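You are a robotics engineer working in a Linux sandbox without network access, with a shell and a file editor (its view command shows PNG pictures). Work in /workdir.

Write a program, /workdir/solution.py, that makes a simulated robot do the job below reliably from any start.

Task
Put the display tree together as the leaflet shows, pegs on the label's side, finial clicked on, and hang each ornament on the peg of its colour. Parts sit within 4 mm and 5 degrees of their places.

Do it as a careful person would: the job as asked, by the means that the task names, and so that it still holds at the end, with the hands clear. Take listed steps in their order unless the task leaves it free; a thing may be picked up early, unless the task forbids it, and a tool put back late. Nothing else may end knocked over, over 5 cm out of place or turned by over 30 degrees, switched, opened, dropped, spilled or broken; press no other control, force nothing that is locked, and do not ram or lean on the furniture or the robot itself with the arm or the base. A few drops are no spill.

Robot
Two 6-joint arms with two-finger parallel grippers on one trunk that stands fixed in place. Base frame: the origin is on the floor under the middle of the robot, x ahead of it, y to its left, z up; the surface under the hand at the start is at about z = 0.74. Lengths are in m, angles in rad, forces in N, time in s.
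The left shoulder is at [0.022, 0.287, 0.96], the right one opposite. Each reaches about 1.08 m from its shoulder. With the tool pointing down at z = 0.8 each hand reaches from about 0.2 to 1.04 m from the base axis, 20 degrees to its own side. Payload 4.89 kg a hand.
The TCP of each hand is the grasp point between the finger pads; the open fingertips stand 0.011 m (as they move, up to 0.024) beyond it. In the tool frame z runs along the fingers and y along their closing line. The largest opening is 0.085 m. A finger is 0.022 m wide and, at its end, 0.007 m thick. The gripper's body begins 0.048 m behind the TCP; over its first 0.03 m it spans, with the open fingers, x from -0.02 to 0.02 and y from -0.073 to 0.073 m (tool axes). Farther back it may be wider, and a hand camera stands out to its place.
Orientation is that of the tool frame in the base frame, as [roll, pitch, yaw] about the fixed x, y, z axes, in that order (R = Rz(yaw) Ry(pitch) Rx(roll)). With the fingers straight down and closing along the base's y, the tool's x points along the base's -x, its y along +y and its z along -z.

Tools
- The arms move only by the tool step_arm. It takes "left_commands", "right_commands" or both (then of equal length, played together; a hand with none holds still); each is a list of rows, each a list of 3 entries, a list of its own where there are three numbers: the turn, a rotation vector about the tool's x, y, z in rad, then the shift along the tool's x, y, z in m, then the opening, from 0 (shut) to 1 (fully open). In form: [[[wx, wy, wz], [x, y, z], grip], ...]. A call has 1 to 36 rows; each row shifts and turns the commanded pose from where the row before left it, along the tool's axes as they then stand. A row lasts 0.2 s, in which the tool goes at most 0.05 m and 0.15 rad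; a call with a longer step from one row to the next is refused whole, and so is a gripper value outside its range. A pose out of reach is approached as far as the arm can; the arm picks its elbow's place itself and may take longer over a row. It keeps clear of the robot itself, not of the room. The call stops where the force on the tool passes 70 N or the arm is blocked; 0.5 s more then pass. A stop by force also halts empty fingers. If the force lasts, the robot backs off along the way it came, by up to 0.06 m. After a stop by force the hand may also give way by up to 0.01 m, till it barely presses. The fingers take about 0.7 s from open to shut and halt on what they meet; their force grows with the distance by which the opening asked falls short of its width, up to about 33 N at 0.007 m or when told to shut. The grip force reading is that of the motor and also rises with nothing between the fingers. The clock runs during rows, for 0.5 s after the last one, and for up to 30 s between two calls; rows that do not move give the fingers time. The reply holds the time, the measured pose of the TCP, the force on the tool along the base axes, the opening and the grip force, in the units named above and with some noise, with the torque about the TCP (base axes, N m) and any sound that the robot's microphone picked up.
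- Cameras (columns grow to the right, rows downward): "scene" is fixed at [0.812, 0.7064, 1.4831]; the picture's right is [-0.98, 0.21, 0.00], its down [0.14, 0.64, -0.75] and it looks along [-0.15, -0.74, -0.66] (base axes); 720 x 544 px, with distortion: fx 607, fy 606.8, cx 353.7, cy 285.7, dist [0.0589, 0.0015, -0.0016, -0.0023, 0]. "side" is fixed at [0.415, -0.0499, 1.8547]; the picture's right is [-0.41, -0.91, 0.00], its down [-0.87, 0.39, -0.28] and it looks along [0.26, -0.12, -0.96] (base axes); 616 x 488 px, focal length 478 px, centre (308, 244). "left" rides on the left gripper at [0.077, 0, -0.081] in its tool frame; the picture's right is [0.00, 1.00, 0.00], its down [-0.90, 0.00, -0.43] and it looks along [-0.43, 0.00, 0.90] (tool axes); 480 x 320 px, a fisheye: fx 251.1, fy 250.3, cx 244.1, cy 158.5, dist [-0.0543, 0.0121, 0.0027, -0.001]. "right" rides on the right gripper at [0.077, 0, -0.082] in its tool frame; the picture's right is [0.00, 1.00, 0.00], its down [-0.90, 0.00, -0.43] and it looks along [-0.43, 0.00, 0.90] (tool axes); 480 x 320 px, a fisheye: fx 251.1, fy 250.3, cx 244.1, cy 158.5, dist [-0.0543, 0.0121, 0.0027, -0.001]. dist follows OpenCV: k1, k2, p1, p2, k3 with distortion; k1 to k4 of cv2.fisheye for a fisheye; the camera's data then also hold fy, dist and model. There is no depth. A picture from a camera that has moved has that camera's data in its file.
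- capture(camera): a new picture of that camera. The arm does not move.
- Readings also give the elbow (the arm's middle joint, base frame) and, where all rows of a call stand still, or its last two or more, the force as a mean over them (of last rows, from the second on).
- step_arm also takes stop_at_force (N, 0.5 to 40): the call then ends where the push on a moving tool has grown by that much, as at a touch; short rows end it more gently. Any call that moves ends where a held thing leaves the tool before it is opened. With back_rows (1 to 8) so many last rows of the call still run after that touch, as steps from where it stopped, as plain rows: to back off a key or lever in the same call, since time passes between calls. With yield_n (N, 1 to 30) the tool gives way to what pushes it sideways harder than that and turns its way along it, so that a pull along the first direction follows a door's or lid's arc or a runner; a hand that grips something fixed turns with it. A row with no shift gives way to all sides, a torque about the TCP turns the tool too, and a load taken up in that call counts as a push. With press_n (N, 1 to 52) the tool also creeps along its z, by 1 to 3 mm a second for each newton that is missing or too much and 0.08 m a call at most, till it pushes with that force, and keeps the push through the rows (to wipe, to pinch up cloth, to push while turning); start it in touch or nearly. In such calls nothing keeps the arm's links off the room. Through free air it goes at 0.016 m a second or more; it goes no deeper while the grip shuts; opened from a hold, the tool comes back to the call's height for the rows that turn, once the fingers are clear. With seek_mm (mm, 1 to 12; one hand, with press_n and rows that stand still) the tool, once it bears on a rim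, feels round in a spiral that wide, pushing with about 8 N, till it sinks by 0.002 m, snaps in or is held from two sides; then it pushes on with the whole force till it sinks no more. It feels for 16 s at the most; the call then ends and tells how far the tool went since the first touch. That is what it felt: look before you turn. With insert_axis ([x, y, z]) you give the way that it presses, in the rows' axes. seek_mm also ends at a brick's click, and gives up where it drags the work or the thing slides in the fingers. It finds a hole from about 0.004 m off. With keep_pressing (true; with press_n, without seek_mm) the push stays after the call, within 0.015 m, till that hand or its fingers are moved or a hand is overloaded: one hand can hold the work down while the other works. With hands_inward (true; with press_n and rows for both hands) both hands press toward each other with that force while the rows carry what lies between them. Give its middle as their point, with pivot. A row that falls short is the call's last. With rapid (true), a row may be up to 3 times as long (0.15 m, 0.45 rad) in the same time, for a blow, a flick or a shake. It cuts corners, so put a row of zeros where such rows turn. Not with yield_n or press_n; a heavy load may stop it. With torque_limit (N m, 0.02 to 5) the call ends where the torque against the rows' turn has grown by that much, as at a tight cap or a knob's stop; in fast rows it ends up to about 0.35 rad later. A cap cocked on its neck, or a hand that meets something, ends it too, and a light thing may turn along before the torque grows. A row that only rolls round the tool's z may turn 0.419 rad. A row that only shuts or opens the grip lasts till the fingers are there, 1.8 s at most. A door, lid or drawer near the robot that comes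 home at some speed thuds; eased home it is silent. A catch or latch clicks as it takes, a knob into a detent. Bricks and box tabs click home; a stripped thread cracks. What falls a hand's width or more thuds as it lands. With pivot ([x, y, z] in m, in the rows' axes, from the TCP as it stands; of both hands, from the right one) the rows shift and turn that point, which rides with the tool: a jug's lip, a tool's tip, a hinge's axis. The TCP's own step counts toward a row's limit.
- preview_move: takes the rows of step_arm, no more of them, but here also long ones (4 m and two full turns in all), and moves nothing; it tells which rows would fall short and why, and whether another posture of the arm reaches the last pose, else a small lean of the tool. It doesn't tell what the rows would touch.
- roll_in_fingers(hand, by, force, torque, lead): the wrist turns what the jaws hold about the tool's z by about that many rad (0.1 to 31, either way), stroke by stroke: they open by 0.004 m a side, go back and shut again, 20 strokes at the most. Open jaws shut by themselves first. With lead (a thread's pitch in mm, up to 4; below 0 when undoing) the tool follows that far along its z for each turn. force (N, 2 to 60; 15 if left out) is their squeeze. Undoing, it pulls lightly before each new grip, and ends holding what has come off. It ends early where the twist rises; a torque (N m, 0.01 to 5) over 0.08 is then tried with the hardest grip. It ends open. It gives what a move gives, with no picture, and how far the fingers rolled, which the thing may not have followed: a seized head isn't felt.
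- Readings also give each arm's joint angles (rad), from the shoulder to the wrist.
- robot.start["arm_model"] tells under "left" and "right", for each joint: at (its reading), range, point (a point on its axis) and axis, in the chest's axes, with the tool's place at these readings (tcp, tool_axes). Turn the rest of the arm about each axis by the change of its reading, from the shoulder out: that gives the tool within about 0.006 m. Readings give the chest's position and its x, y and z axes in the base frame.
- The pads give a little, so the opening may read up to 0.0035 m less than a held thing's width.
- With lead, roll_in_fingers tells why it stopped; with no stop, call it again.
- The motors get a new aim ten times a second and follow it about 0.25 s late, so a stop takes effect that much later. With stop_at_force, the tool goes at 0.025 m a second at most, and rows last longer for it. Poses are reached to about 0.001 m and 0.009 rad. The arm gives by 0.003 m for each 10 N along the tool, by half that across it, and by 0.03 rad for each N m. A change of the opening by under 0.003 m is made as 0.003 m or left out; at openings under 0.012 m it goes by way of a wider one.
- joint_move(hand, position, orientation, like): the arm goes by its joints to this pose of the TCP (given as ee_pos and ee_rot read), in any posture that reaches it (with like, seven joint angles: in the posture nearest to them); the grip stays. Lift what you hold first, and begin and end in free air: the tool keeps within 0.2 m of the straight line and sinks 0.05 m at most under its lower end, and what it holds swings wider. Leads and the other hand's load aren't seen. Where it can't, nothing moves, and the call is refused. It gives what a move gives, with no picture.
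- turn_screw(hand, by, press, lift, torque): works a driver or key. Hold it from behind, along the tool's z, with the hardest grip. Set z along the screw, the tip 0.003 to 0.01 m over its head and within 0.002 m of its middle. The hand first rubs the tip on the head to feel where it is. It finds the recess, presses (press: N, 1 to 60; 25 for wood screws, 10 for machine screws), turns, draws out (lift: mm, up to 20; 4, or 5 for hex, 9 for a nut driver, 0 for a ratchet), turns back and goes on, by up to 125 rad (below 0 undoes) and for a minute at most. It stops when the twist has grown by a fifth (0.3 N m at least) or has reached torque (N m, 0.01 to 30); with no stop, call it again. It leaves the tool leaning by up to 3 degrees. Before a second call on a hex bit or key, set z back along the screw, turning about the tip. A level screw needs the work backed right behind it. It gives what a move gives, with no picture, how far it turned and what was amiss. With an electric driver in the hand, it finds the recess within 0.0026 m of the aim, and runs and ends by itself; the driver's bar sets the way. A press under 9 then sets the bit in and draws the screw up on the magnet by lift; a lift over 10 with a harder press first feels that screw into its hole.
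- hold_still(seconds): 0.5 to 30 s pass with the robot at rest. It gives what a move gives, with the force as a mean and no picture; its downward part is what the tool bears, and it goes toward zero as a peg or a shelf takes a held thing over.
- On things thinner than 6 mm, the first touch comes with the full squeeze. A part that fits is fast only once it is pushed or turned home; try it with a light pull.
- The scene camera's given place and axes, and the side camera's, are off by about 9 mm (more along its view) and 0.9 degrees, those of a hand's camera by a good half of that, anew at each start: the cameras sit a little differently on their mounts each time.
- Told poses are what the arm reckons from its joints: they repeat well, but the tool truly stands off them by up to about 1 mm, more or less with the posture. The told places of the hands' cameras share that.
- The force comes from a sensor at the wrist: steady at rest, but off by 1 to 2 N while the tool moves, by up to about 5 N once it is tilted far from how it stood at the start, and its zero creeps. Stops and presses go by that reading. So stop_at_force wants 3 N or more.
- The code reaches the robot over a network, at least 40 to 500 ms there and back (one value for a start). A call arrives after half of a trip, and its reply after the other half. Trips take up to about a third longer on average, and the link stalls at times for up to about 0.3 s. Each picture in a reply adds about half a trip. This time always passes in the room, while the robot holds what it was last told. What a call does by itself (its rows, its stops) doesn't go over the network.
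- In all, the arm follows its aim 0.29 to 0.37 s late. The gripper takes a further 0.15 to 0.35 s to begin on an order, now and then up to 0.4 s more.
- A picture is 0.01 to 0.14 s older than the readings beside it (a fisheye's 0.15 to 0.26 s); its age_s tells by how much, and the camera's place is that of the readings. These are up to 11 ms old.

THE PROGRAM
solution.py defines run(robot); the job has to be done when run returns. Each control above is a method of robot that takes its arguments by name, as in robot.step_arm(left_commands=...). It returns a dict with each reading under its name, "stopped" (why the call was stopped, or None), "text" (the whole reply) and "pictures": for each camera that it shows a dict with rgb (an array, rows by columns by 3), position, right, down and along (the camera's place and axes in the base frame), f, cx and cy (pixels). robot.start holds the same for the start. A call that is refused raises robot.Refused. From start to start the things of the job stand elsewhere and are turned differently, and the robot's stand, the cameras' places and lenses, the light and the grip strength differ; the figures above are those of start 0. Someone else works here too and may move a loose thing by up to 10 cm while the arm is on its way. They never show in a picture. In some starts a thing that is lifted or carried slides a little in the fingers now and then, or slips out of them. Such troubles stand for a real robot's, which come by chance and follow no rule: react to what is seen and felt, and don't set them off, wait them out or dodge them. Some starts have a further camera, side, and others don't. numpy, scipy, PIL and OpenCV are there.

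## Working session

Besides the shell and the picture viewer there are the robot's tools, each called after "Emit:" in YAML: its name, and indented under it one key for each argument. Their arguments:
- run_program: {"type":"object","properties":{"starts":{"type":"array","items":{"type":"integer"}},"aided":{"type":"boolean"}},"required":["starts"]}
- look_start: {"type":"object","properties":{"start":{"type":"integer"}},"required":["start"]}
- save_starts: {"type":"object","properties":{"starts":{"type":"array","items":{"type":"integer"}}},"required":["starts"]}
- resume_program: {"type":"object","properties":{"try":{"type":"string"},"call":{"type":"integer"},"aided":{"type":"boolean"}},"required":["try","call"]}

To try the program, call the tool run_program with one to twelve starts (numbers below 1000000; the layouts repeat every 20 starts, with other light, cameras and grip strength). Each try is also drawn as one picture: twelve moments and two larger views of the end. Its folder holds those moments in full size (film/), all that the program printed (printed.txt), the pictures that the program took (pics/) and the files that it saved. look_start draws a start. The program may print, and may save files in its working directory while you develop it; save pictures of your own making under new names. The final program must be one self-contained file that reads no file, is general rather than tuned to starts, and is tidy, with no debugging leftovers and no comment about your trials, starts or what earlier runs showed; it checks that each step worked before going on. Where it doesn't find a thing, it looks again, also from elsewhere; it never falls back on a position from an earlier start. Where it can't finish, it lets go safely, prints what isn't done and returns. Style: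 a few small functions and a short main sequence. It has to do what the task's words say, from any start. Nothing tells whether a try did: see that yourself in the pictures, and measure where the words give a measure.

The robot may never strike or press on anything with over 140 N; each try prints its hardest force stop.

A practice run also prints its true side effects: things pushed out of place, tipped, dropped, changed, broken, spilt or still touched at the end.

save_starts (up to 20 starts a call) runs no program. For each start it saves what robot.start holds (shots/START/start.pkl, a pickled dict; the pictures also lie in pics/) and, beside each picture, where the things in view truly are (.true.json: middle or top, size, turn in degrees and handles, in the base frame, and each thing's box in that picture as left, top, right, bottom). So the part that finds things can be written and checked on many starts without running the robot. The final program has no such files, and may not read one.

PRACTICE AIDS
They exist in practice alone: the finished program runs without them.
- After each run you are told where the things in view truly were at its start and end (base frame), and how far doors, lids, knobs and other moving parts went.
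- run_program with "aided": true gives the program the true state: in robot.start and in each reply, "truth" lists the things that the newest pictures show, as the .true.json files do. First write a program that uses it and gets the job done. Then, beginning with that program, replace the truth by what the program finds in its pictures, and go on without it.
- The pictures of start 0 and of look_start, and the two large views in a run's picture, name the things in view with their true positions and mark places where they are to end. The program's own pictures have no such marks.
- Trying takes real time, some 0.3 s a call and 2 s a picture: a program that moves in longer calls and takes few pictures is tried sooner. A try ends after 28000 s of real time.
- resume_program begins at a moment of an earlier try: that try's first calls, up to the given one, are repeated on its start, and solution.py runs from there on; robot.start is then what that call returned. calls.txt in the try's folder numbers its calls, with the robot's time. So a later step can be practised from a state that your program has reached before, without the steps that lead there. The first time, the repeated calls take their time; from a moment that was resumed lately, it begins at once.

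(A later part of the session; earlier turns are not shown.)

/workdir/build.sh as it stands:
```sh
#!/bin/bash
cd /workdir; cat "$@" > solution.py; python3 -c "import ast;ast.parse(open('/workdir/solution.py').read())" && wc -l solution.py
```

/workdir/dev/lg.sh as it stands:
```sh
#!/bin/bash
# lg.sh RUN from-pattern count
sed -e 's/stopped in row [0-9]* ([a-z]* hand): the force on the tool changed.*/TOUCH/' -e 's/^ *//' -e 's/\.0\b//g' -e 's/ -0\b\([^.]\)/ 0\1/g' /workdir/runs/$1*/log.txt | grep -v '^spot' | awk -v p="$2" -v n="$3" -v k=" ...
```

```bash
cd /workdir; cat src/p3.py
```

```text
# ---------------------------------------------------------------- finding

HIGH = 1.05
GAPE = 0.01
FLAT = (3, 3, 0.3, 0.2, 0.2, 2)
LOOKOUTS = dict(left=[(0.58, 0.22), (0.76, 0.18), (0.84, -0.04), (0.60, -0.04)], right=[(0.74, -0.32), (0.55, -0.32)])
LEAST_SCORE = {'foot': 0.17, 'mast': 0.1, 'long arm': 0.2, 'short arm': 0.2, 'finial': 0.4,
               'leaflet': 0.1, 'stick tray': 0.08, 'ornament tray': 0.08}


def overhead(hand, x, y):
    """Takes the hand to where its camera looks down on a place."""
    x, y = max(x, 0.45), max(y, hand.fence + 0.01)
    poses = [hand_at((x - 0.007 * tilt, y, HIGH), 0, tilt) for tilt in range(0, 41, 5)]
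    hand.fly(next((T for T in poses if hand.reaches(T)), poses[-1]), HIGH)


def park(hand):
    home = hand_at((0.42, 0.34 * hand.side, HIGH + 0.03))
    if not near(hand.at, home, 0.02, 5):
        hand.fly(home, HIGH)


def colour_at(view, T):
    """The colour of the ornament at T."""
    rim = sample(view.rgb, view.pixels(carry(T, circle(0 * X, 21.5, 48)[:, :3] * MM))[None])
    hue, saturation, _ = cv2.cvtColor(rim, cv2.COLOR_RGB2HSV)[0].T
    hue = np.degrees(np.angle(saturation ** 2 @ np.exp(1j * np.radians(hue))))
    return min(HUES, key=lambda name: abs(wrap(HUES[name] - hue)))


def sight(views, thing, place, span):
    """Looks for a lying thing within span of a place and keeps its pose. Returns whether it was there."""
    flat = shift(*place[:2], TABLE + thing.rest)
    (T, score), view = max(((spot(view, thing, flat, span, thing.turns, 2.5 * MM), view) for view in views), key=lambda s: s[0][1])
    if score < LEAST_SCORE.get(thing.name, 0.3):
        return False
    T = fit([view], thing, T, (3, 3, 2, 0.5, 0.5, 4))[0]
    if thing.name in HUES and colour_at(view, T) != thing.name:
        return False
    thing.pose = T
    return True


def find(hand, thing):
    """Looks down on the thing's last place, and failing that all over the table. Returns the picture."""
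    places = [(*place, 0.2) for name in sorted(LOOKOUTS, key=lambda name: name != hand.name) for place in LOOKOUTS[name]]
    for x, y, span in places if thing.pose is None else [(*thing.pose[:2, 3], 0.15)] + places:
        overhead(hand, x, y)
        view = hand.look()
        if sight([view], thing, (x, y), span):
            return view
    raise Missed('the %s is not to be seen' % thing.name)


def survey(hand, things):
    """Learns where the hand's camera sits and where the things on its side of the table lie."""
    shots = []
    for place in LOOKOUTS[hand.name]:
        overhead(hand, *place)
        shots.append((hand.picture(), hand.at))
    hand.camera = find_camera([picture for picture, _ in shots], hand.at)
    views = [View(*shot, hand.width, hand.camera) for shot in shots]
    names = ['stick tray', 'foot', 'mast', *PEGS, 'finial'] if hand.side > 0 else ['ornament tray', 'leaflet', *HUES]
    for name in names:
        x, y = np.mean(LOOKOUTS[hand.name], 0) + (0.33 if name == 'leaflet' else 0.05, -0.03)
        if not sight(views, things[name], (x, y), 0.17 if name == 'leaflet' else 0.28):
            find(hand, things[name])
    if hand.side < 0:
        hand.fence = things['ornament tray'].pose[1, 3] - 0.07


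def look_at(hand, point, distance, bearing, tilt):
    T = hand_at((0, 0, 0), bearing, tilt)
    hand.fly(pose(point - carry(T @ hand.camera, distance * Z)) @ T, HIGH)
    return hand.look()


def label_shows(view, T):
    """Whether the long side toward T's -y is brighter in its middle than at its ends."""
    middle, ends = (np.median(sample(view.rgb, view.pixels(carry(T, slab(*box, 2) * MM))[None]))
                    for box in (((-45, -60, -20), (45, -60, -10)), ((62, -60, -20), (72, -60, -10))))
    return middle > 1.35 * ends


def find_foot(hand, things):
    """Finds the foot, with its label toward its -y; what is on the tree goes with it."""
    foot, before = things['foot'], things['foot'].pose
    find(hand, foot)
    foot.pose = shift(*foot.pose[:2, 3], TABLE + foot.rest) @ turn(Z, wrap(2 * heading(foot.pose) + 250) / 2 - 125)
    view = look_at(hand, carry(foot.pose, -0.03 * Y), 0.3, np.clip(wrap(heading(foot.pose) + 90), -90, 30), 15)
    confirm(view, foot, FLAT)
    if not label_shows(view, foot.pose):
        foot.pose = foot.pose @ turn(Z, 180)
    for thing in things.values():
        if thing.mounted:
            thing.pose = foot.pose @ inv(before) @ thing.pose


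# ---------------------------------------------------------------- taking and letting go

SLIDES = np.array([shift(x * MM, 0, z * MM + 0.01) @ turn(Y, a) @ shift(z=-0.01)
                   for x, z, a in sorted(itertools.product(np.arange(-18, 19, 1.5), repeat=3), key=norm)])


def best_grasp(hand, things, thing, grasps):
    """Of the grasps, given with their drawbacks, the one that is within reach and has most room."""
    points = obstacles(things, thing)
    points = points[norm(points - thing.pose[:3, 3], axis=1) < 0.45]
    tall = points[:, 2] > max(thing.pose[2, 3], TABLE + 0.02)
    options = []
    for G, drawback in grasps:
        gaps = np.min([room(points, shift(z=z) @ thing.pose @ G, thing.width + GAPE) for z in (0, 0.04, 0.08, 0.12)], axis=0)
        if hand.reaches(thing.pose @ G) and gaps[tall].min(initial=1) > 3 * MM:
            options.append((gaps.min(initial=6 * MM) - drawback * MM, G))
    need(options, 'the %s is out of reach' % thing.name)
    return max(options, key=lambda option: option[0])[1]


def take(hand, things, thing, grasps):
    view = find(hand, thing)
    for other in things.values():
        if other.name in (*HUES, 'finial') and other is not thing and not other.mounted and near(other.pose, thing.pose, 0.2, 999):
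            sight([view], other, other.pose[:2, 3], 0.12)
    grasp, tilt = best_grasp(hand, things, thing, grasps), 3 if thing.name in HUES else 1
    hand.grip = (thing.width + GAPE) / OPEN
    hand.fly(shift(z=0.06) @ thing.pose @ grasp, HIGH)
    for height, doubt in ((0.015, (4, 4, 4, tilt, tilt, 4)), (0, (2, 2, 2, tilt / 2, tilt / 2, 2))):
        T, quality = refit([hand.look()], thing, thing.pose, doubt)
        need(quality > 0.4, 'the %s is no longer there' % thing.name)
        thing.pose = T
        hand.touch(shift(z=height) @ T @ grasp)
    need(near(hand.at, T @ grasp, 4 * MM, 3), 'something is in the way of the %s' % thing.name)
    hand.fingers(0)
    need(abs(hand.width - thing.width) < 3.5 * MM, 'the fingers missed the %s' % thing.name)
    hand.held, hand.hold = thing, inv(grasp)
    hand.go(shift(z=0.04) @ hand.aim)


def check_hold(hand):
    """Sees how the held thing now sits in the fingers; a stick can only slide along the pads. Returns the picture."""
    need(abs(hand.width - hand.held.width) < 3.5 * MM, 'the %s has slipped' % hand.held.name)
    view, across = hand.look(), 0.2 if hand.held.name in ('mast', *PEGS) else 2
    T, quality = search([view], hand.held, hand.at @ SLIDES @ hand.hold, (2, across, 2, across, 2, across))
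    need(quality > 0.35, 'the %s has moved in the fingers' % hand.held.name)
    hand.hold = inv(hand.at) @ T
    return view


def confirm(view, thing, doubt):
    T, quality = refit([view], thing, thing.pose, doubt)
    need(quality > 0.35, 'the %s is no longer there' % thing.name)
    thing.pose = T


def let_go(hand, back=0.06):
    hand.held.pose = hand.at @ hand.hold
    hand.fingers(hand.held.width + 0.016)
    hand.held = None
    hand.move(hand.aim @ shift(z=-back))


def lay_down(hand, T):
    hand.fly(shift(z=0.015) @ T @ inv(hand.hold), 1.02)
    hand.touch(shift(z=-0.006) @ T @ inv(hand.hold), 4, 2 * MM)
    let_go(hand)


def recover(hand):
    """After a miss: puts what the hand still holds back where it lay, or notes where it fell, and rises."""
    hand.move(rest=4)
    if hand.held and hand.width > hand.held.width - 6 * MM:
        lay_down(hand, hand.held.pose)
    elif hand.held:
        hand.held.pose, hand.held = at_height(hand.at @ hand.hold, TABLE + hand.held.rest), None
    hand.fingers(max(hand.width, 0.045))
    hand.move(hand.aim @ shift(z=-0.03), shift(z=0.03) @ hand.aim @ shift(z=-0.03))


def seat(hand, T, force, slack):
    """Lowers the held thing to within slack of T; where it catches on the way, lifts it a little and tries beside."""
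    for k in range(12):
        aside = turn(Z, 137.5 * k)[:2, 0] @ [1.5 * np.cross(hand.at[:3, 1], Z), 0.7 * hand.at[:3, 1]] * np.sqrt(k) * MM
        height = (hand.at @ hand.hold - T)[2, 3]
        hand.settle(pose(aside + (height + 4 * MM * (k > 0)) * Z) @ T @ inv(hand.hold))
        free = hand.touch(pose(aside - 10 * MM * Z) @ T @ inv(hand.hold), force, 2 * MM)
        need(hand.width > hand.held.width - 3.5 * MM, 'the %s has slipped' % hand.held.name)
        need(not free, 'the %s meets nothing' % hand.held.name)
        if (hand.at @ hand.hold - T)[2, 3] < slack:
            return
    raise Missed('the %s does not go home' % hand.held.name)


# ---------------------------------------------------------------- the foot's way

def work_place(things):
    """Where both hands can work on the tree: beside the stick tray, short of the leaflet, label to the right."""
    leaflet = carry(things['leaflet'].pose, [0.21 * X, -0.21 * X])[:, 0].min()
    return shift(min(leaflet - 0.2, 0.77), things['stick tray'].pose[1, 3] - 0.25, TABLE + 0.03)


def foot_route(things):
    """The foot's poses on its roomiest way to the work place, in steps of 1 cm or 10 degrees."""
    foot, goal, cell = things['foot'].pose, work_place(things), 2 * MM
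    points = obstacles(things, things['foot'], things['mast'])
    free = np.ones((700, 700), bool)
    free[tuple(np.clip((points[points[:, 2] < TABLE + 0.04, :2].T + [[0], [0.7]]) / cell, 0, 699).astype(int))] = False
    grid = np.mgrid[-36:17, -24:21, :36]
    places, headings = foot[:2, 3] @ [1, 1j] + 0.01 * (grid[0] + 1j * grid[1]), heading(foot) + 10 * grid[2]
    rim = places[..., None] + np.exp(1j * np.radians(headings))[..., None] * (frame(85, 60, 0, 10)[:, :2] @ [MM, 1j * MM])
    gaps = distance_transform_edt(free)[(rim.real / cell).astype(int), ((rim.imag + 0.7) / cell).astype(int)].min(-1) * cell
    nodes, edges = np.arange(gaps.size).reshape(gaps.shape), []
    for step in [(1, 0, 0), (0, 1, 0), (1, 1, 0), (1, -1, 0), (0, 0, 1)]:
        ends = np.roll(nodes, step, (0, 1, 2))
        gap = np.minimum(gaps, gaps.flat[ends]) - WOBBLE * step[2]
        cost = norm(np.multiply(step, (1, 1, 4))) * (1 + 30 * np.exp(-gap / 0.005) + 100 * np.maximum(places.real - 0.9, 0))
        edges.append(np.array([cost, nodes, ends])[:, np.abs(places - places.flat[ends]) < 0.02])
    cost, a, b = np.hstack(edges)
    costs, before = dijkstra(coo_matrix((cost, (a.astype(int), b.astype(int)))), False, nodes[36, 24, 0], True)
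    way = [np.argmin(costs + (800 * np.abs(places - goal[:2, 3] @ [1, 1j]) + 5 * np.abs(wrap(headings))).ravel())]
    while before[way[0]] >= 0:
        way.insert(0, before[way[0]])
    return [shift(places.flat[k].real, places.flat[k].imag, goal[2, 3]) @ turn(Z, headings.flat[k]) for k in way]


def mast_side(hand, route):
    """The mast's pose in the foot with which the hand can follow the route farthest, and that part of the route."""
    def stretch(socket):
        tools = [T @ socket @ MAST_GRASP for T in route]
        fine = [hand.reaches(T) and -118 < np.degrees(np.arctan2(T[1, 2], T[0, 2])) < 45 for T in tools]
        return socket, route[:(fine + [False]).index(False)]
    socket, part = max((stretch(turn(Z, 90 * k) @ UPRIGHT) for k in range(4)), key=lambda option: len(option[1]))
    need(part, 'the foot is out of reach')
    return socket, part


def wobbled(route):
    """The route with small circles in its turns: the foot turns lightly only while it slides."""
    path, phase = [], 0
    for a, b in zip(route, route[1:]):
        angle = wrap(heading(b) - heading(a))
        if abs(angle) < 1:
            path.append(b)
        for s in np.arange(1, 10) / 9 if abs(angle) >= 1 else ():
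            phase += 30
            path.append(pose(WOBBLE * turn(Z, phase)[:3, 0]) @ a @ turn(Z, angle * s))
    return path + route[-1:]


# ---------------------------------------------------------------- the steps

WOBBLE = 0.01
UPRIGHT = shift(z=0.083) @ turn(Y, -90)
ARM_TOPS = {'long arm': 0.016, 'short arm': 0.106}
MAST_GRASP = hand_at((-0.043, 0, 0.017), 180, 45, 180)
ARM_GRASP = hand_at((-0.027, 0, 0.0105), 0, 45, 180)
FINIAL_GRASPS = [(hand_at((0, 0, 0), bearing, 45, 180) @ shift(z=-0.016), abs(wrap(bearing + 90)) / 60) for bearing in range(-180, 180, 15)]


def ornament_grasps():
    """By the rim, with the camera over the ring and the fingertips just clear of what it lies on."""
    for aside, lean in itertools.product(range(-40, 41, 10), (12, 0, 24, -12, 36, -24)):
        G = hand_at((0, 0, -0.006 + 0.006 * np.sin(np.radians(abs(lean)))), 180 + aside, lean)
        yield G @ shift(np.sign(lean) * 0.005, 0, -fingertip(0.048)), abs(aside) / 10 + abs(lean - 10) / 8


def clear_finial(hand, things, finial):
    """Lays the finial in the stick tray if it stands where the foot has to go."""
    tray = things['stick tray'].pose
    if np.all(np.abs(carry(inv(tray), finial.pose[:3, 3])[:2]) < (0.165, 0.12)):
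        return
    take(hand, things, finial, FINIAL_GRASPS)
    points, places = obstacles(things, finial), carry(tray, slab((110, -90, 13), (135, 90, 13)) * MM)
    place = max(places, key=lambda place: norm((points - place)[:, :2], axis=1).min())
    lay_down(hand, pose(place, (FINIAL_GRASPS[6][0] @ hand.hold)[:3, :3]))
    find(hand, finial)


def stand_mast(hand, things, mast):
    foot = things['foot']
    find_foot(hand, things)
    socket = mast_side(hand, [foot.pose])[0]
    take(hand, things, mast, [(MAST_GRASP, 0)])
    hand.fly(shift(z=0.1) @ foot.pose @ socket @ inv(hand.hold), 0.95)
    confirm(check_hold(hand), foot, FLAT)
    hand.move(shift(z=0.028) @ foot.pose @ socket @ inv(hand.hold))
    seat(hand, foot.pose @ socket, 10, 8 * MM)
    let_go(hand, 0.08)
    mast.mounted = True


def move_foot(hand, things, foot):
    """Slides and turns the foot to the work place, by the mast."""
    mast = things['mast']
    for _ in range(6):
        find_foot(hand, things)
        route = foot_route(things)
        if all(near(foot.pose, T, 0.025, 15) for T in route) and abs(heading(foot.pose)) < 9:
            return
        socket, route = mast_side(hand, route)
        hand.grip = 0.05 / OPEN
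        hand.fly(foot.pose @ socket @ MAST_GRASP @ shift(z=-0.08), HIGH)
        confirm(hand.look(), foot, FLAT)
        need(hand.touch(foot.pose @ socket @ MAST_GRASP), 'something is in the way of the mast')
        hand.fingers(0)
        need(abs(hand.width - mast.width) < 3.5 * MM, 'the fingers missed the mast')
        hold = inv(foot.pose) @ shift(z=2 * MM) @ hand.at
        hand.move(*[T @ hold for T in [foot.pose] + wobbled(route)], step=8 * MM)
        hand.settle(shift(z=-2 * MM) @ hand.aim)
        foot.pose = at_height(hand.at @ inv(hold), foot.pose[2, 3])
        mast.pose = foot.pose @ socket
        hand.fingers(0.05)
        hand.move(hand.aim @ shift(z=-0.08))
    raise Missed('the foot does not get to its place')


def on_mast(hand, things, height):
    """Sees from two sides how the mast stands. Returns the pose of a part at that height on it, turned like the foot."""
    foot, mast = things['foot'], things['mast']
    hand.grip = 1.
    views = [look_at(hand, carry(foot.pose, 0.18 * Z), 0.17, bearing, 20) for bearing in (0, -90)]
    leans = [foot.pose @ turn(X, a) @ turn(Y, b) @ UPRIGHT for a, b in itertools.product((-1.5, 0, 1.5), repeat=2)]
    mast.pose, quality = max((fit(views, mast, T, (0.5, 1.5, 1.5, 1, 0.7, 0.7)) for T in leans), key=lambda found: found[1])
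    need(quality > 0.3, 'the mast does not stand as it should')
    up = mast.pose[:3, 0]
    along = unit(np.cross(foot.pose[:3, 1], up))
    return pose(carry(mast.pose, height * X), np.column_stack([along, np.cross(up, along), up]))


def mount_arm(hand, things, arm):
    goal = on_mast(hand, things, ARM_TOPS[arm.name])
    over = goal @ shift(z=0.14 - ARM_TOPS[arm.name])
    take(hand, things, arm, [(ARM_GRASP, 0)])
    tool, lifted = over @ inv(hand.hold), at_height(hand.aim, 1.015)
    hand.go(lifted, hand.rolled(lifted[:3, 3], tool[:3, 2], hand.wrist(tool)[0]), shift(z=0.012) @ tool)
    check_hold(hand)
    hand.move(over @ inv(hand.hold))
    seat(hand, goal, 7, 10 * MM)
    let_go(hand)
    arm.pose, arm.mounted = goal, True
    confirm(hand.look(), arm, (3, 3, 2, 2, 3, 3))


def on_peg(root, depth, pitch, drop=0.):
    """An ornament's pose with its ring at that depth on a peg and its face turned up by pitch."""
    return root @ shift(0, -depth, -drop) @ turn(X, 5.2 - pitch) @ pose(axes=np.column_stack([Z, -X, -Y])) @ pose(-RING)


def threaded(T, root):
    x, y, z = carry(inv(root) @ T, RING) / MM
    return np.hypot(x, z) < 5.5 and -27 < y < 0


def inspect(hand, things, arm):
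    """Sees from the front how the arm rocks on the mast and which ornaments hang on it."""
    level = pose(arm.pose[:3, 3], things['foot'].pose[:3, :3])
    hand.grip = 1.
    views = [look_at(hand, carry(level, -0.02 * Z), 0.24, heading(level) + 90, tilt) for tilt in (10, 40)]
    T, quality = refit(views, arm, level, (2, 2, 1, 1, 3.5, 3))
    need(quality > 0.3 and near(T, level, 8 * MM, 10), 'the %s does not sit on the mast' % arm.name)
    arm.pose = T
    for colour, x in PEGS[arm.name].items():
        ornament = things[colour]
        T, score = spot(views[-1], ornament, on_peg(arm.pose @ peg(x), 0.015, 0, 3.5 * MM), 0.012, range(-8, 9, 4))
        if score > 0.12 or ornament.mounted:
            ornament.pose, ornament.mounted = T if score > 0.12 else at_height(T, TABLE + ornament.rest), score > 0.12


def thread(hand, arm, tool, at_peg):
    """Slides the held ring over a peg and lowers it on to it; `tool` gives the hand's pose for a depth on the peg."""
    for _ in range(4):
        confirm(check_hold(hand), arm, (3, 3, 3, 1, 1, 1))
        hand.settle(tool(0.04))
        hand.touch(tool(0.015), 3, 2 * MM)
        try:
            confirm(check_hold(hand), arm, (2, 2, 2, 1, 3, 3))
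            x, y, z = carry(inv(arm.pose @ at_peg) @ hand.at @ hand.hold, RING) / MM
            need(np.hypot(x, z) < 5.5 and -24 < y < 0, 'the ring is beside its peg')
            return hand.touch(tool(0.015, 3 * MM), 3, 1 * MM)
        except Missed:
            hand.move(tool(0.05), step=0.01)
            confirm(hand.look(), arm, (2, 2, 2, 1, 3, 3))
    raise Missed('the ring does not go on its peg')


def hang(hand, things, ornament):
    arm = next(things[name] for name in PEGS if ornament.name in PEGS[name])
    at_peg = peg(PEGS[arm.name][ornament.name])

    def tool(depth, drop=0.):
        return on_peg(arm.pose @ at_peg, depth, pitch, drop) @ inv(hand.hold)

    take(hand, things, ornament, ornament_grasps())
    pitch = np.clip(22 + np.degrees(np.arcsin(hand.hold[2, 0])), 5, 40)
    stage = np.array([arm.pose[0, 3], arm.pose[1, 3] - 0.19, 0.84])
    hand.go(at_height(hand.aim, 0.84), hand.rolled(stage, hand.aim[:3, 2], hand.wrist(hand.aim)[0]),
            hand.rolled(stage, 0.3 * Y - Z, hand.wrist(tool(0.05))[0]), tool(0.05))
    thread(hand, arm, tool, at_peg)
    let_go(hand, 0.08)
    ornament.mounted = True
    inspect(hand, things, arm)
    need(ornament.mounted, 'the %s ornament does not hang' % ornament.name)


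def click_finial(hand, things, finial):
    arm = things['short arm']
    take(hand, things, finial, FINIAL_GRASPS)
    upright = pose(axes=(FINIAL_GRASPS[6][0] @ hand.hold)[:3, :3])

    def tool(height, beside=0.):
        return shift(0, beside, height) @ pose(arm.pose[:3, 3] + 0.0174 * Z) @ upright @ inv(hand.hold)

    hand.fly(tool(0.025, 0.04), 1.02)
    confirm(check_hold(hand), arm, (3, 3, 1, 1, 1, 2))
    hand.move(tool(0.02), step=0.02)
    seat(hand, tool(0.004) @ hand.hold, 4, 4 * MM)
    hand.touch(tool(-0.008), 28, 1 * MM)
    clicked = any(sound in hand.reply['text'] for sound in ('snap', 'click'))
    hand.touch(tool(0.008), 3, 1 * MM)
    need(clicked or apart(hand.at, tool(0))[0] < 4 * MM, 'the finial does not click')
    hand.touch(tool(-0.004), 3, 1 * MM)
    let_go(hand)
    finial.mounted = True


def attempt(step, hand, other, things, *more):
    """Does a step with the other hand out of the way, afresh after each miss. Returns whether it worked."""
    for _ in range(5):
        try:
            park(other)
            step(hand, things, *more)
            return True
        except (Missed, hand.robot.Refused) as miss:
            print('Trying again:', miss)
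            try:
                recover(hand)
            except (Missed, hand.robot.Refused):
                hand.held = None
                hand.fingers(OPEN)
    return False


def run(robot):
    left, right, things = Hand(robot, 'left'), Hand(robot, 'right'), make_things()
    steps = [(survey, right), (survey, left), (clear_finial, left, 'finial'), (stand_mast, left, 'mast'), (move_foot, left, 'foot')]
    for arm, colours in PEGS.items():
        steps += [(mount_arm, left, arm)] + [(hang, right, colour) for colour in colours]
    for step, hand, *names in steps + [(click_finial, left, 'finial')]:
        if not attempt(step, hand, left if hand is right else right, things, *map(things.get, names)) and step is not hang:
            break
    park(left)
    park(right)
    missing = [name for name in ('mast', *PEGS, *HUES, 'finial') if not things[name].mounted]
    print('Not on the tree: ' + ', '.join(missing) if missing else 'The tree is done.')
```

```bash
cd /workdir; ./build.sh src/p1.py src/p2.py src/p3.py dev/hooks.py; ls runs; du -sh runs; df -h . | tail -1
```

```text
1016 solution.py
002_start1
003_start1
004_start1
005_start1
006_start1
007_start1
008_start1
009_start1
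010_start1
011_start20
011_start21
011_start22
011_start23
011_start24
011_start25
011_start26
011_start27
011_start28
011_start29
012_start1
013_start1
014_start1
015_start1
016_start21
016_start22
017_start21
017_start22
018_start20
018_start21
018_start22
019_start20
019_start21
019_start22
869M	runs
/dev/vda        252G  2.4G   79G   3% /
```

Emit:
run_program:
  starts: [21,22,20]
  aided: true

```text
start 21: the program ran to its end; ended at 907 s after 387 calls; force stops 0; side effects: none; picture: runs/020_start21/film.png
truly, at the start (base frame, m): tree foot middle [0.846, 0.052, 0.755], turned -96.0 degrees; stepped mast middle [0.7, 0.253, 0.755], turned -90.0 degrees; red ornament middle [0.546, -0.387, 0.749], turned -86.0 degrees; orange ornament middle [0.749, -0.198, 0.744], turned -5.0 degrees; yellow ornament middle [0.539, -0.307, 0.749], turned -82.0 degrees; green ornament middle [0.63, -0.227, 0.749], turned 136.0 degrees; long peg arm middle [0.617, 0.225, 0.753], turned -90.0 degrees; blue ornament middle [0.533, -0.228, 0.749], turned -87.0 degrees; purple ornament middle [0.552, -0.466, 0.749], turned -82.0 degrees; pink ornament middle [0.766, -0.403, 0.744], turned -105.0 degrees; short peg arm middle [0.543, 0.225, 0.753], turned -90.0 degrees; gold finial middle [0.7, 0.095, 0.761], turned 90.0 degrees; ornament tray middle [0.595, -0.343, 0.744], turned -86.0 degrees; stick tray middle [0.62, 0.225, 0.744], turned -90.0 degrees; leaflet middle [1.035, -0.338, 0.873], turned -100.0 degrees; yellow fabric paint middle [0.61, 0.45, 0.779], turned -60.0 degrees
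truly, at the end (base frame, m): tree foot middle [0.707, -0.029, 0.755], turned 5.0 degrees; stepped mast middle [0.707, -0.029, 0.86], turned -174.0 degrees; red ornament middle [0.581, -0.067, 0.834], turned 10.0 degrees; orange ornament middle [0.667, -0.06, 0.834], turned 12.0 degrees; yellow ornament middle [0.752, -0.053, 0.834], turned 6.0 degrees; green ornament middle [0.838, -0.042, 0.834], turned 6.0 degrees; long peg arm middle [0.708, -0.044, 0.861], turned 5.0 degrees; blue ornament middle [0.625, -0.065, 0.923], turned 7.0 degrees; purple ornament middle [0.71, -0.055, 0.923], turned 16.0 degrees; pink ornament middle [0.795, -0.045, 0.923], turned -8.0 degrees; short peg arm middle [0.709, -0.045, 0.951], turned 7.0 degrees; gold finial middle [0.707, -0.029, 0.975], turned 90.0 degrees; yellow fabric paint middle [0.61, 0.45, 0.779], turned -60.0 degrees; ornament tray middle [0.595, -0.343, 0.744], turned -86.0 degrees; fabric paint caddy middle [0.525, 0.52, 0.753], turned -90.0 degrees; pink fabric paint middle [0.61, 0.515, 0.779], turned -75.0 degrees
Trying again: the mast does not go home
Trying again: the green is no longer there
The tree is done.

start 22: the program ran to its end; ended at 899 s after 375 calls; force stops 0; side effects: none; picture: runs/020_start22/film.png
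truly, at the start (base frame, m): tree foot middle [0.804, -0.042, 0.755], turned 10.0 degrees; stepped mast middle [0.696, 0.252, 0.755], turned -88.0 degrees; red ornament middle [0.56, -0.355, 0.749], turned -90.0 degrees; orange ornament middle [0.745, -0.277, 0.748], turned 141.0 degrees; yellow ornament middle [0.56, -0.274, 0.749], turned -86.0 degrees; green ornament middle [0.657, -0.235, 0.749], turned -92.0 degrees; long peg arm middle [0.614, 0.221, 0.753], turned -88.0 degrees; blue ornament middle [0.56, -0.195, 0.749], turned -91.0 degrees; purple ornament middle [0.561, -0.434, 0.749], turned -86.0 degrees; pink ornament middle [0.661, -0.456, 0.75], turned -147.0 degrees; short peg arm middle [0.54, 0.219, 0.753], turned -88.0 degrees; gold finial middle [0.66, -0.111, 0.756], turned -98.0 degrees; stick tray middle [0.617, 0.221, 0.744], turned -88.0 degrees; ornament tray middle [0.612, -0.315, 0.744], turned -90.0 degrees; yellow fabric paint middle [0.61, 0.45, 0.779], turned -60.0 degrees; pink fabric paint middle [0.61, 0.515, 0.779], turned -75.0 degrees
truly, at the end (base frame, m): tree foot middle [0.76, -0.033, 0.755], turned 1.0 degrees; stepped mast middle [0.76, -0.033, 0.86], turned 179.0 degrees; red ornament middle [0.63, -0.054, 0.834], turned 2.0 degrees; orange ornament middle [0.716, -0.056, 0.834], turned -1.0 degrees; yellow ornament middle [0.801, -0.065, 0.834], turned -16.0 degrees; green ornament middle [0.887, -0.066, 0.834], turned -2.0 degrees; long peg arm middle [0.759, -0.049, 0.861], turned -3.0 degrees; blue ornament middle [0.674, -0.063, 0.923], turned 5.0 degrees; purple ornament middle [0.76, -0.059, 0.923], turned -1.0 degrees; pink ornament middle [0.845, -0.058, 0.924], turned -34.0 degrees; short peg arm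 middle [0.76, -0.049, 0.951], turned -1.0 degrees; gold finial middle [0.76, -0.034, 0.975], turned -99.0 degrees; yellow fabric paint middle [0.61, 0.45, 0.779], turned -60.0 degrees; fabric paint caddy middle [0.525, 0.52, 0.753], turned -90.0 degrees; ornament tray middle [0.613, -0.315, 0.744], turned -90.0 degrees; pink fabric paint middle [0.61, 0.515, 0.779], turned -75.0 degrees
Trying again: the ring does not go on its peg
Trying again: the purple is no longer there
The tree is done.

start 20: the program ran to its end; ended at 822 s after 315 calls; force stops 0; side effects: none; picture: runs/020_start20/film.png
truly, at the start (base frame, m): tree foot middle [0.868, -0.092, 0.755], turned 81.0 degrees; stepped mast middle [0.723, 0.211, 0.755], turned -92.0 degrees; red ornament middle [0.613, -0.365, 0.749], turned -90.0 degrees; orange ornament middle [0.801, -0.369, 0.748], turned 97.0 degrees; yellow ornament middle [0.613, -0.284, 0.749], turned -86.0 degrees; green ornament middle [0.725, -0.207, 0.749], turned -127.0 degrees; long peg arm middle [0.639, 0.185, 0.753], turned -92.0 degrees; blue ornament middle [0.613, -0.205, 0.749], turned -91.0 degrees; purple ornament middle [0.613, -0.444, 0.749], turned -86.0 degrees; pink ornament middle [0.71, -0.405, 0.749], turned -94.0 degrees; short peg arm middle [0.565, 0.187, 0.753], turned -92.0 degrees; gold finial middle [0.729, -0.049, 0.756], turned -126.0 degrees; stick tray middle [0.643, 0.185, 0.744], turned -92.0 degrees; ornament tray middle [0.665, -0.325, 0.744], turned -90.0 degrees
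truly, at the end (base frame, m): tree foot middle [0.769, -0.06, 0.755], turned 2.0 degrees; stepped mast middle [0.769, -0.06, 0.86], turned 1.0 degrees; red ornament middle [0.641, -0.096, 0.833], turned 9.0 degrees; orange ornament middle [0.726, -0.09, 0.833], turned 1.0 degrees; yellow ornament middle [0.812, -0.089, 0.833], turned 0.0 degrees; green ornament middle [0.898, -0.082, 0.833], turned 1.0 degrees; long peg arm middle [0.769, -0.076, 0.861], turned 1.0 degrees; blue ornament middle [0.684, -0.089, 0.923], turned 8.0 degrees; purple ornament middle [0.769, -0.089, 0.923], turned 0.0 degrees; pink ornament middle [0.856, -0.087, 0.923], turned 10.0 degrees; short peg arm middle [0.769, -0.076, 0.951], turned 1.0 degrees; gold finial middle [0.769, -0.061, 0.976], turned -128.0 degrees; yellow fabric paint middle [0.66, 0.45, 0.779], turned -60.0 degrees; fabric paint caddy middle [0.575, 0.52, 0.753], turned -90.0 degrees; ornament tray middle [0.665, -0.325, 0.744], turned -90.0 degrees; pink fabric paint middle [0.66, 0.515, 0.779], turned -75.0 degrees
The tree is done.
```

View /workdir/runs/020_start22/film.png

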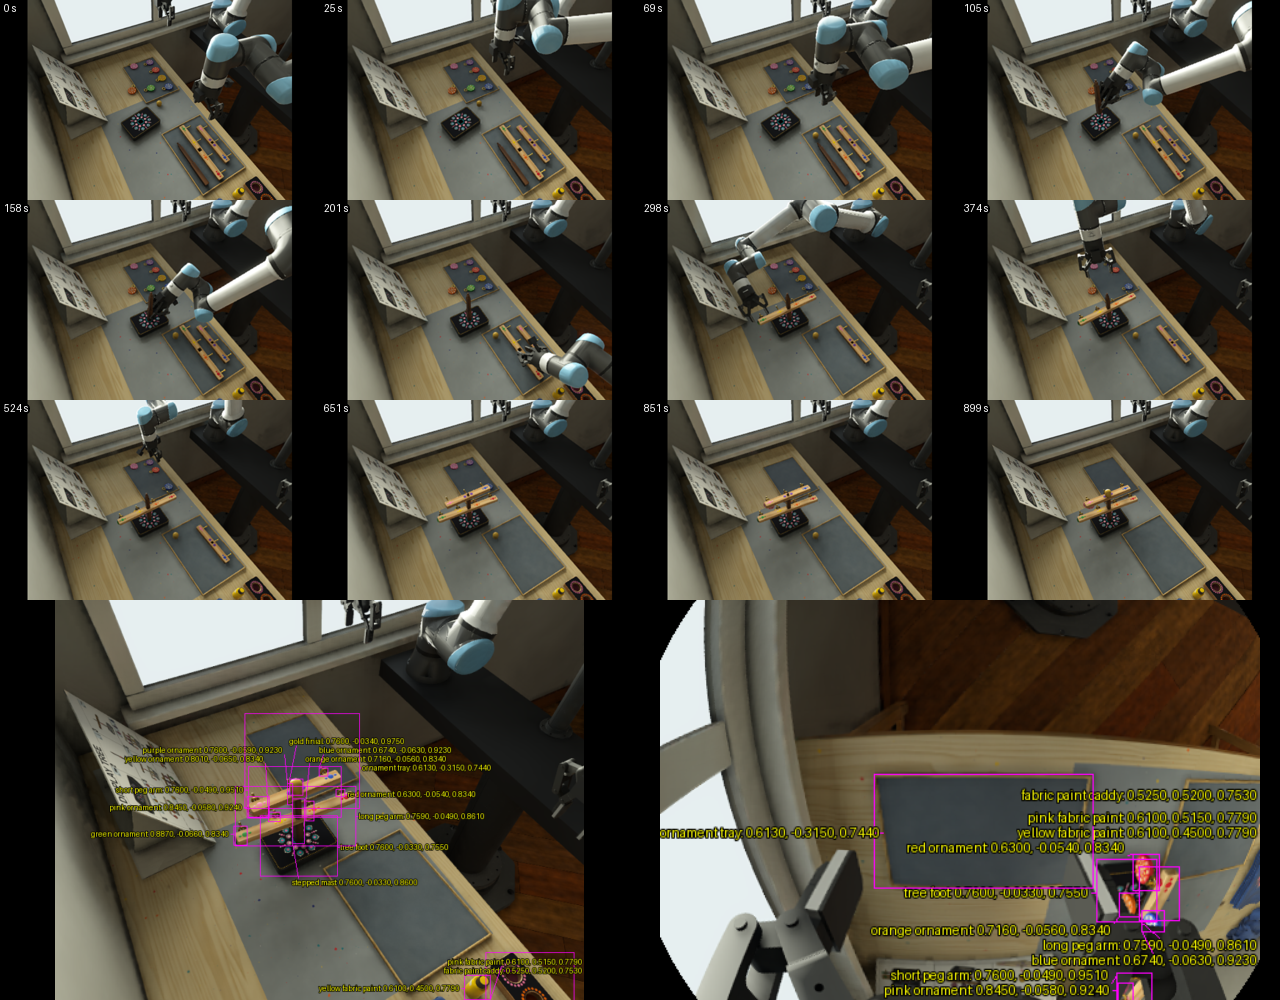

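```bash
cd /workdir; ls runs/020_start22 | grep -v pkl; ls runs/020_start22/film; grep -n '^!!\|^==' runs/020_start2*/log.txt | cut -c1-120 | grep -B1 '!!'
```

```text
calls.txt
film
film.png
log.txt
pics
printed.txt
solution.py
00_0s.png
01_25s.png
02_69s.png
03_105s.png
04_158s.png
05_201s.png
06_298s.png
07_374s.png
08_524s.png
09_651s.png
10_851s.png
11_899s.png
runs/020_start21/log.txt:227:== hang green
runs/020_start21/log.txt:242:!! the green is no longer there
--
runs/020_start21/log.txt:425:== hang pink
runs/020_start21/log.txt:446:!! the ring is beside its peg
--
runs/020_start22/log.txt:254:== hang orange
runs/020_start22/log.txt:273:!! the ring is beside its peg
runs/020_start22/log.txt:282:!! the long arm is no longer there
runs/020_start22/log.txt:291:!! the long arm is no longer there
runs/020_start22/log.txt:302:!! the long arm is no longer there
runs/020_start22/log.txt:339:== hang red
runs/020_start22/log.txt:364:!! the ring is beside its peg
--
runs/020_start22/log.txt:450:== hang purple
runs/020_start22/log.txt:458:!! the purple is no longer there
```

```bash
cd /workdir; dev/lg.sh 020_start22 "== hang orange" 86
```

```text
== hang orange
387 r [750.8 -269.4 1050.2|-179.7 0.4 180] off (-0.1 0 -0.2|-0 -0.4 -0.3) F [-0.1, -0.2, 0.4] w 85.3 roll 1
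fit v43 orange [750.5 -269.4 752.2|-129.3 0 0] moved (0.1 -0.1 0.2|0 0 0.7) q 0.87 TRUE [0.745, -0.277, 0.748] yaw 141 tilt 7 z [0.739, 0.757]
391 r [741.8 -270.9 828|-169.3 12.2 180] off (-0.6 0.2 -0.6|-0 -0.2 0) F [-0.4, 0, 0] w 58.5 roll -10
fit v44 orange [752.1 -269.6 749.1|-126.9 -4.1 -1.7] moved (-0.9 1.3 -3.1|-1.7 -4.1 2.4) q 0.87 TRUE [0.745, -0.277, 0.748] yaw 141 tilt 7 z [0.739, 0.757]
395 r [744.8 -271.7 780.3|-166.5 7.8 -178.8] off (-0.6 -0.8 -0.4|-0.1 0 -0.2) F [-0.7, 0.4, 0.9] w 58.5 roll -12
fit v45 orange [752.2 -269.8 748.9|-126.6 -4.3 -2.3] moved (0.1 0.2 -0.2|-0.6 -0.2 0.3) q 0.77 TRUE [0.745, -0.277, 0.748] yaw 141 tilt 7 z [0.739, 0.757]
397 r [744.7 -271.7 765.3|-166.6 7.4 -179.1] off (-0.3 -0.4 -0.5|-0 -0.2 0.1) F [-0.2, 0, 0.5] w 58.5 roll -12
399 r [744.7 -271.7 765.4|-166.6 7.4 -179.1] off  F [-0.3, 0, 0.6] w 47.9 roll -12
401 r [744.5 -271.7 805.2|-166.6 7.3 -179.1] off (-0.1 -0.4 -0.4|-0 0 0.1) F [-0.2, 0, 0.3] w 47.9 roll -12
409 r [729.6 -124.8 847.3|32.8 -41.3 -119.8] off (0.5 -0.3 -0.8|0.1 0 -0.1) F [1.5, -2.5, 0] w 47.9 roll 96
fit v46 orange [721.2 -110.5 835.5|86.2 -76.3 8.3] moved (-1.2 1.2 -2|1.2 0.4 0.3) q 0.71 TRUE [0.724, -0.107, 0.847] yaw 3 tilt 79 z [0.812, 0.883]
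fit v46 long arm [761.6 -31.2 868.6|3.2 1.9 -1] moved (-0.9 2.5 -0.2|-0.6 -0.1 0.3) q 0.63 TRUE [0.763, -0.049, 0.861] yaw 3 tilt 2 z [0.848, 0.875]
410 r [729.4 -114.2 848.4|32.2 -41.5 -120.4] off (0.5 -0.4 -0.3|-0.1 0.1 -0.3) F [1, -2.9, -0.3] w 47.9 roll 99
411 r [729.3 -114.4 847.4|32.2 -41.5 -120.4] off (-0.3 0.2 -0.1|-0.1 0.1 -0.3) F [1, -2.2, -0.1] w 47.9 roll 99
414 r [728.2 -96.9 846|32.2 -41.6 -120.3] off (-2.1 0.5 -7.3|-0 0.1 -0.4) F [1, -2.9, -0.2] w 47.9 roll 102 TOUCH
fit v47 orange [721.4 -83.5 835.6|85.8 -76.3 7.1] moved (1.3 -1.2 1.5|-0.6 -0.2 -0.3) q 0.74 TRUE [0.723, -0.079, 0.846] yaw 2 tilt 78 z [0.811, 0.881]
fit v47 long arm [762.7 -29.4 869.6|-0.2 1.8 -1.3] moved (1.2 1.7 1|-0.1 -0.1 -3.4) q 0.41 TRUE [0.763, -0.045, 0.862] yaw -1 tilt 2 z [0.849, 0.875]
!! the ring is beside its peg
416 r [724.7 -119.2 848.3|29.9 -41.1 -120.8] off (-0.1 0.2 -0.1|0.1 -0.2 0.1) F [0.8, -2, -0.5] w 47.9 roll 104
fit v48 long arm [763.4 -31.6 868.3|-0.3 2.4 -1.6] moved (0.7 -2.3 -1.3|-0.3 0.6 -0.1) q 0.68 TRUE [0.763, -0.049, 0.861] yaw -1 tilt 2 z [0.847, 0.875]
fit v49 orange [717.7 -104.9 837|85.2 -75.3 5.4] moved (-0.7 0.8 -0.9|0.3 0.4 0.7) q 0.73 TRUE [0.72, -0.101, 0.848] yaw -1 tilt 78 z [0.813, 0.884]
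fit v49 long arm [763.7 -32 868.5|-0.3 2.4 -1.9] moved (0.3 -0.4 0.2|-0.3 0 0) q 0.67 TRUE [0.763, -0.049, 0.861] yaw -1 tilt 2 z [0.847, 0.875]
418 r [725.8 -112.5 848.4|29.1 -39.7 -120.4] off (0.2 -0.4 0.2|0 -0.4 0.3) F [0.7, -2, 0.1] w 47.9 roll 107
421 r [726.3 -96.7 846.8|29.1 -39.8 -120.3] off (-1.9 0.6 -8.6|0.2 -0.4 0.2) F [0.9, -3.4, -0.2] w 47.9 roll 109 TOUCH
fit v50 orange [719.3 -82.7 835.7|80 -75 9.9] moved (0.1 -0.2 0.3|-0.4 -0.1 0) q 0.69 TRUE [0.722, -0.078, 0.847] yaw -2 tilt 78 z [0.811, 0.882]
fit v50 long arm [763.4 -31.7 868.3|-3.5 1.8 -1.9] moved (-0.3 0.3 -0.2|0.1 -0.5 -3.3) q 0.31 TRUE [0.762, -0.045, 0.862] yaw -2 tilt 2 z [0.849, 0.875]
!! the long arm is no longer there
423 r [725.7 -122.3 849.3|28.9 -40.1 -120.1] off (-0.1 -0.2 0.1|-0.1 0.3 0) F [1.1, -2.1, -0.1] w 47.9 roll 104
fit v51 long arm [763.5 -32.1 868.6|-1.5 2 -1.5] moved (-0.1 -0.1 0.1|0.4 -0.4 -1.2) q 0.64 TRUE [0.763, -0.049, 0.861] yaw -2 tilt 2 z [0.848, 0.875]
fit v52 orange [718.5 -107.8 838.1|81.2 -75 9] moved (-0.1 0.3 -0.4|0.5 0.3 0.2) q 0.72 TRUE [0.721, -0.104, 0.849] yaw -2 tilt 78 z [0.814, 0.885]
fit v52 long arm [763.7 -32.1 868.6|-1.5 2.1 -1.6] moved (0.1 0.1 0|-0.1 0.1 0) q 0.64 TRUE [0.763, -0.049, 0.861] yaw -2 tilt 2 z [0.848, 0.875]
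424 r [724.1 -112.3 847.9|27 -40.6 -119.6] off (-0.3 -0.5 -0.1|0 0.3 0) F [0.8, -1.9, -0.3] w 47.9 roll 109
427 r [724.6 -96.3 845.8|26.9 -40.7 -119.5] off (-2.8 0.5 -8.5|0.1 0.4 0) F [0.8, -3, 0.4] w 47.9 roll 111 TOUCH
fit v53 orange [719.5 -83 836.5|75.8 -77.1 11.4] moved (1.4 -1.6 1.9|-1.2 -1.6 -0.8) q 0.75 TRUE [0.721, -0.078, 0.846] yaw -4 tilt 79 z [0.81, 0.881]
fit v53 long arm [764 -31.8 868.7|-3.7 1.8 -1.4] moved (0.3 0.3 0.1|0.3 -0.2 -2.2) q 0.34 TRUE [0.762, -0.045, 0.862] yaw -3 tilt 3 z [0.849, 0.875]
!! the long arm is no longer there
429 r [722.4 -120.1 847.6|29.9 -39.9 -121.7] off (-0.3 -0.6 0.1|0.1 0 0.3) F [0.3, -1.4, -0.2] w 47.9 roll 106
fit v54 long arm [763.4 -32.2 868.8|-1.6 2 -1.8] moved (-0.3 -0.2 0.2|-0.2 0 -0.1) q 0.67 TRUE [0.763, -0.049, 0.861] yaw -2 tilt 2 z [0.848, 0.874]
fit v55 orange [715.7 -106.4 836.6|79.9 -74.9 9.2] moved (-1 1.2 -1.1|0.3 0.4 0.1) q 0.74 TRUE [0.718, -0.102, 0.847] yaw -2 tilt 77 z [0.811, 0.882]
fit v55 long arm [763.4 -32.4 868.9|-1.6 2 -1.8] moved (0 -0.2 0.1|-0 0 -0) q 0.68 TRUE [0.763, -0.049, 0.861] yaw -2 tilt 2 z [0.848, 0.874]
431 r [723.6 -110.8 848.3|29.4 -39.9 -121.7] off (0.4 -0.7 0.6|-0.1 -0.2 0.4) F [0.9, -2.3, -0.2] w 47.9 roll 109
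432 r [724.2 -112.3 847.2|29.4 -39.9 -121.7] off (-0.5 0.8 -0.4|-0.1 -0.2 0.4) F [0.8, -2.5, -0.4] w 47.9 roll 109
433 r [724.2 -111.5 848.3|29.4 -39.9 -121.7] off (0.5 -0.1 -0.1|-0.1 -0.2 0.4) F [0.9, -1.7, -0.5] w 47.9 roll 109
436 r [723.9 -94.1 845.7|29.4 -39.9 -121.7] off (-2.6 0.3 -6.9|-0.1 -0.2 0.4) F [0.5, -2.6, -0.2] w 47.9 roll 112 TOUCH
fit v56 orange [717.4 -80.4 834.5|80.4 -74.8 8.4] moved (-0.3 0 -0|0.1 0.1 0.3) q 0.75 TRUE [0.72, -0.076, 0.845] yaw -3 tilt 77 z [0.81, 0.881]
fit v56 long arm [763.8 -31.9 868.6|-3.2 2.8 -1.4] moved (0.3 0.6 -0.2|0.4 0.9 -1.5) q 0.34 TRUE [0.763, -0.045, 0.862] yaw -2 tilt 3 z [0.846, 0.878]
!! the long arm is no longer there
438 r [723.9 -121.6 849.6|29.2 -40.4 -121.4] off (0.3 0 -0.3|0.1 0 -0.2) F [0.6, -2, -0.7] w 47.9 roll 106
fit v57 long arm [763.5 -32.4 868.6|-0.6 3 -1.8] moved (0.1 0 -0.3|-0 1 1.1) q 0.66 TRUE [0.763, -0.049, 0.861] yaw -1 tilt 3 z [0.846, 0.877]
439 r [723.8 -121.6 849.6|29.2 -40.4 -121.4] off  F [0.7, -1.7, -0.8] w 47.9 roll 107
449 r [744.8 -271.3 781.3|-166.9 7.7 -179.1] off (-1 -0.1 -0.5|0.1 -0.4 0) F [-0.4, -0.6, -0.1] w 47.9 roll -12
452 r [745.5 -271.7 765.2|-166.9 7.7 -179.1] off (-2.3 -0.7 -5.2|0.1 -0.4 0) F [-0.2, 0, 1.1] w 47.9 roll -12 TOUCH
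454 r [745.5 -271.7 765.2|-166.9 7.7 -179.1] off  F [-0.1, 0.1, 0.8] w 63.9 roll -12
456 r [737.7 -272.3 824.9|-166.9 7.7 -179.1] off (-0.3 0.2 -0.2|0 0 0) F [-0.3, -0.3, 0] w 63.9 roll -12
458 r [737.7 -272.3 824.7|-166.9 7.7 -179.1] off  F [-0.2, 0.2, 0.1] w 63.9 roll -12
459 r [733.4 -272.6 884.3|-166.9 7.7 -179.1] off (-0 0.5 0.1|-0 0 0) F [-0.2, -0.6, -0.4] w 63.9 roll -12
462 r [753.7 -269.3 1049.8|-179.8 0.2 180] off (0.3 0.8 0.2|-0 -0.2 -0.2) F [-0.3, -0.8, -0.1] w 63.9 roll 1
fit v58 orange [751.4 -269.8 752|-129.2 0 0] moved (-0.1 -0.2 0|0 0 0.8) q 0.83 TRUE [0.746, -0.277, 0.748] yaw 141 tilt 6 z [0.739, 0.757]
466 r [741.9 -270.5 827.2|-169.3 11.9 179.9] off (0.1 1.1 -0.1|-0.1 0.1 0.1) F [-0.9, 0, -0.6] w 58.1 roll -10
fit v59 orange [752.7 -269.9 749.4|-127.2 -5.3 -1.5] moved (-0.8 1 -2.6|-1.4 -5.3 2) q 0.96 TRUE [0.746, -0.277, 0.748] yaw 141 tilt 6 z [0.739, 0.757]
470 r [744.9 -270.5 780.4|-166.7 6.9 -177.8] off (-0.2 0.5 -0.1|-0.1 0.1 -0.2) F [-0.1, -0.5, 0.4] w 58.1 roll -12
fit v60 orange [752.7 -270.1 749.5|-126.5 -5.1 -1.8] moved (0.2 0.1 0.1|-0.2 0.2 0.6) q 0.72 TRUE [0.746, -0.277, 0.748] yaw 141 tilt 6 z [0.739, 0.757]
472 r [744.7 -270.4 765.8|-166.2 6.9 -177.8] off (-0.2 1 -0.4|0.3 0 -0.1) F [-0.4, -0.5, 0.2] w 58.1 roll -12
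475 r [744.7 -270.4 766|-166.2 6.8 -177.8] off  F [-0.5, -0.2, 0.2] w 47.9 roll -12
476 r [744.5 -270.5 805|-166.2 6.8 -177.8] off (0.1 1 0.4|0.2 0.1 -0.1) F [0.1, 0.1, -0.5] w 47.9 roll -12
483 r [724.5 -120.8 848.7|29.9 -39.9 -120.4] off (0.1 0.1 0.6|0.4 0.1 -0.1) F [1.1, -2.5, -0.6] w 47.9 roll 104
fit v61 orange [717.5 -105.8 837.2|78.5 -72.7 13.3] moved (-0.7 0.5 -2.3|1.8 2.7 -0.5) q 0.65 TRUE [0.719, -0.1, 0.846] yaw 0 tilt 74 z [0.811, 0.882]
fit v61 long arm [763.5 -32.4 868.8|-0.6 2.9 -1.6] moved (0 0 0.2|0.2 -0.1 0) q 0.68 TRUE [0.763, -0.049, 0.861] yaw -1 tilt 3 z [0.846, 0.877]
485 r [724.3 -113.7 847.9|26.2 -41.8 -117.9] off (-0.2 0.1 0.6|0.1 0.1 0.2) F [1.1, -2.6, 0.2] w 47.9 roll 105
489 r [723.7 -88.9 845.4|26.3 -41.8 -117.9] off (-0.4 -0.7 0.5|0.2 0 0.1) F [1.4, -2.2, -0.6] w 47.9 roll 110
fit v62 orange [717.9 -73.8 835.2|76 -75.5 12.8] moved (0.6 -0.5 0.9|-1 -0.3 -0.3) q 0.70 TRUE [0.719, -0.068, 0.844] yaw -2 tilt 77 z [0.808, 0.879]
fit v62 long arm [763.7 -32.2 869.2|0.2 3.8 -1.6] moved (0.2 0.2 0.4|-0.1 0.9 0.8) q 0.66 TRUE [0.763, -0.049, 0.862] yaw 0 tilt 4 z [0.844, 0.88]
491 r [724.3 -88.1 843.1|28.2 -40.8 -117.8] off (0.4 -0.7 0.9|0.2 -0.2 0.2) F [1.2, -2.4, -0.1] w 47.9 roll 106
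493 r [724.3 -88.2 843.1|28.2 -40.8 -117.8] off  F [1, -2.7, 0.1] w 63.9 roll 106
495 r [735.6 -162.4 871.1|28.2 -40.8 -117.8] off (-0 -0.7 0.7|0.2 -0.2 0.2) F [1.4, -2.4, 0] w 63.9 roll 94
506 r [765 -77.7 973.6|-88.6 10 179.9] off (-1.3 0.5 -0.2|-0.1 0 -0.2) F [-0.1, -0.3, 0] w 84.7 roll -78
510 r [765.9 -133.1 933.3|-88.9 39.8 179.8] off (-1.3 0.8 0.9|-0.1 0.2 0.1) F [0.3, -1, 0.4] w 84.7 roll -92
fit v64 long arm [763.4 -34.1 869.2|0.1 3.9 0] moved (-0.3 -1.9 0|-0.1 3.9 -1.1) q 0.70 TRUE [0.763, -0.049, 0.862] yaw 0 tilt 4 z [0.844, 0.88]
hung v64 green [885.4 -67.7 819.7|0.4 -86.1 89.7] s 0.44
hung v64 yellow [803.4 -67.8 823.3|0.4 -86.1 89.7] s 0.48
hung v64 orange [719.6 -67.9 828.9|0.4 -86.1 89.7] s 0.49
hung v64 red [644.6 -68 846.1|0.4 -86.1 89.7] s 0.00
== hang red
515 r [550.6 -353.5 1050.1|-179.9 -0.2 -179.9] off (0.3 0.9 -0.1|0.1 0.2 -0.1) F [0.2, -0.6, 0.6] w 84.7 roll -8
fit v65 red [550.5 -354.4 752.7|1.7 0 0] moved (-0.4 0 0.7|0 0 1.7) q 0.85 TRUE [0.56, -0.355, 0.749] yaw -90 tilt 0 z [0.745, 0.754]
```

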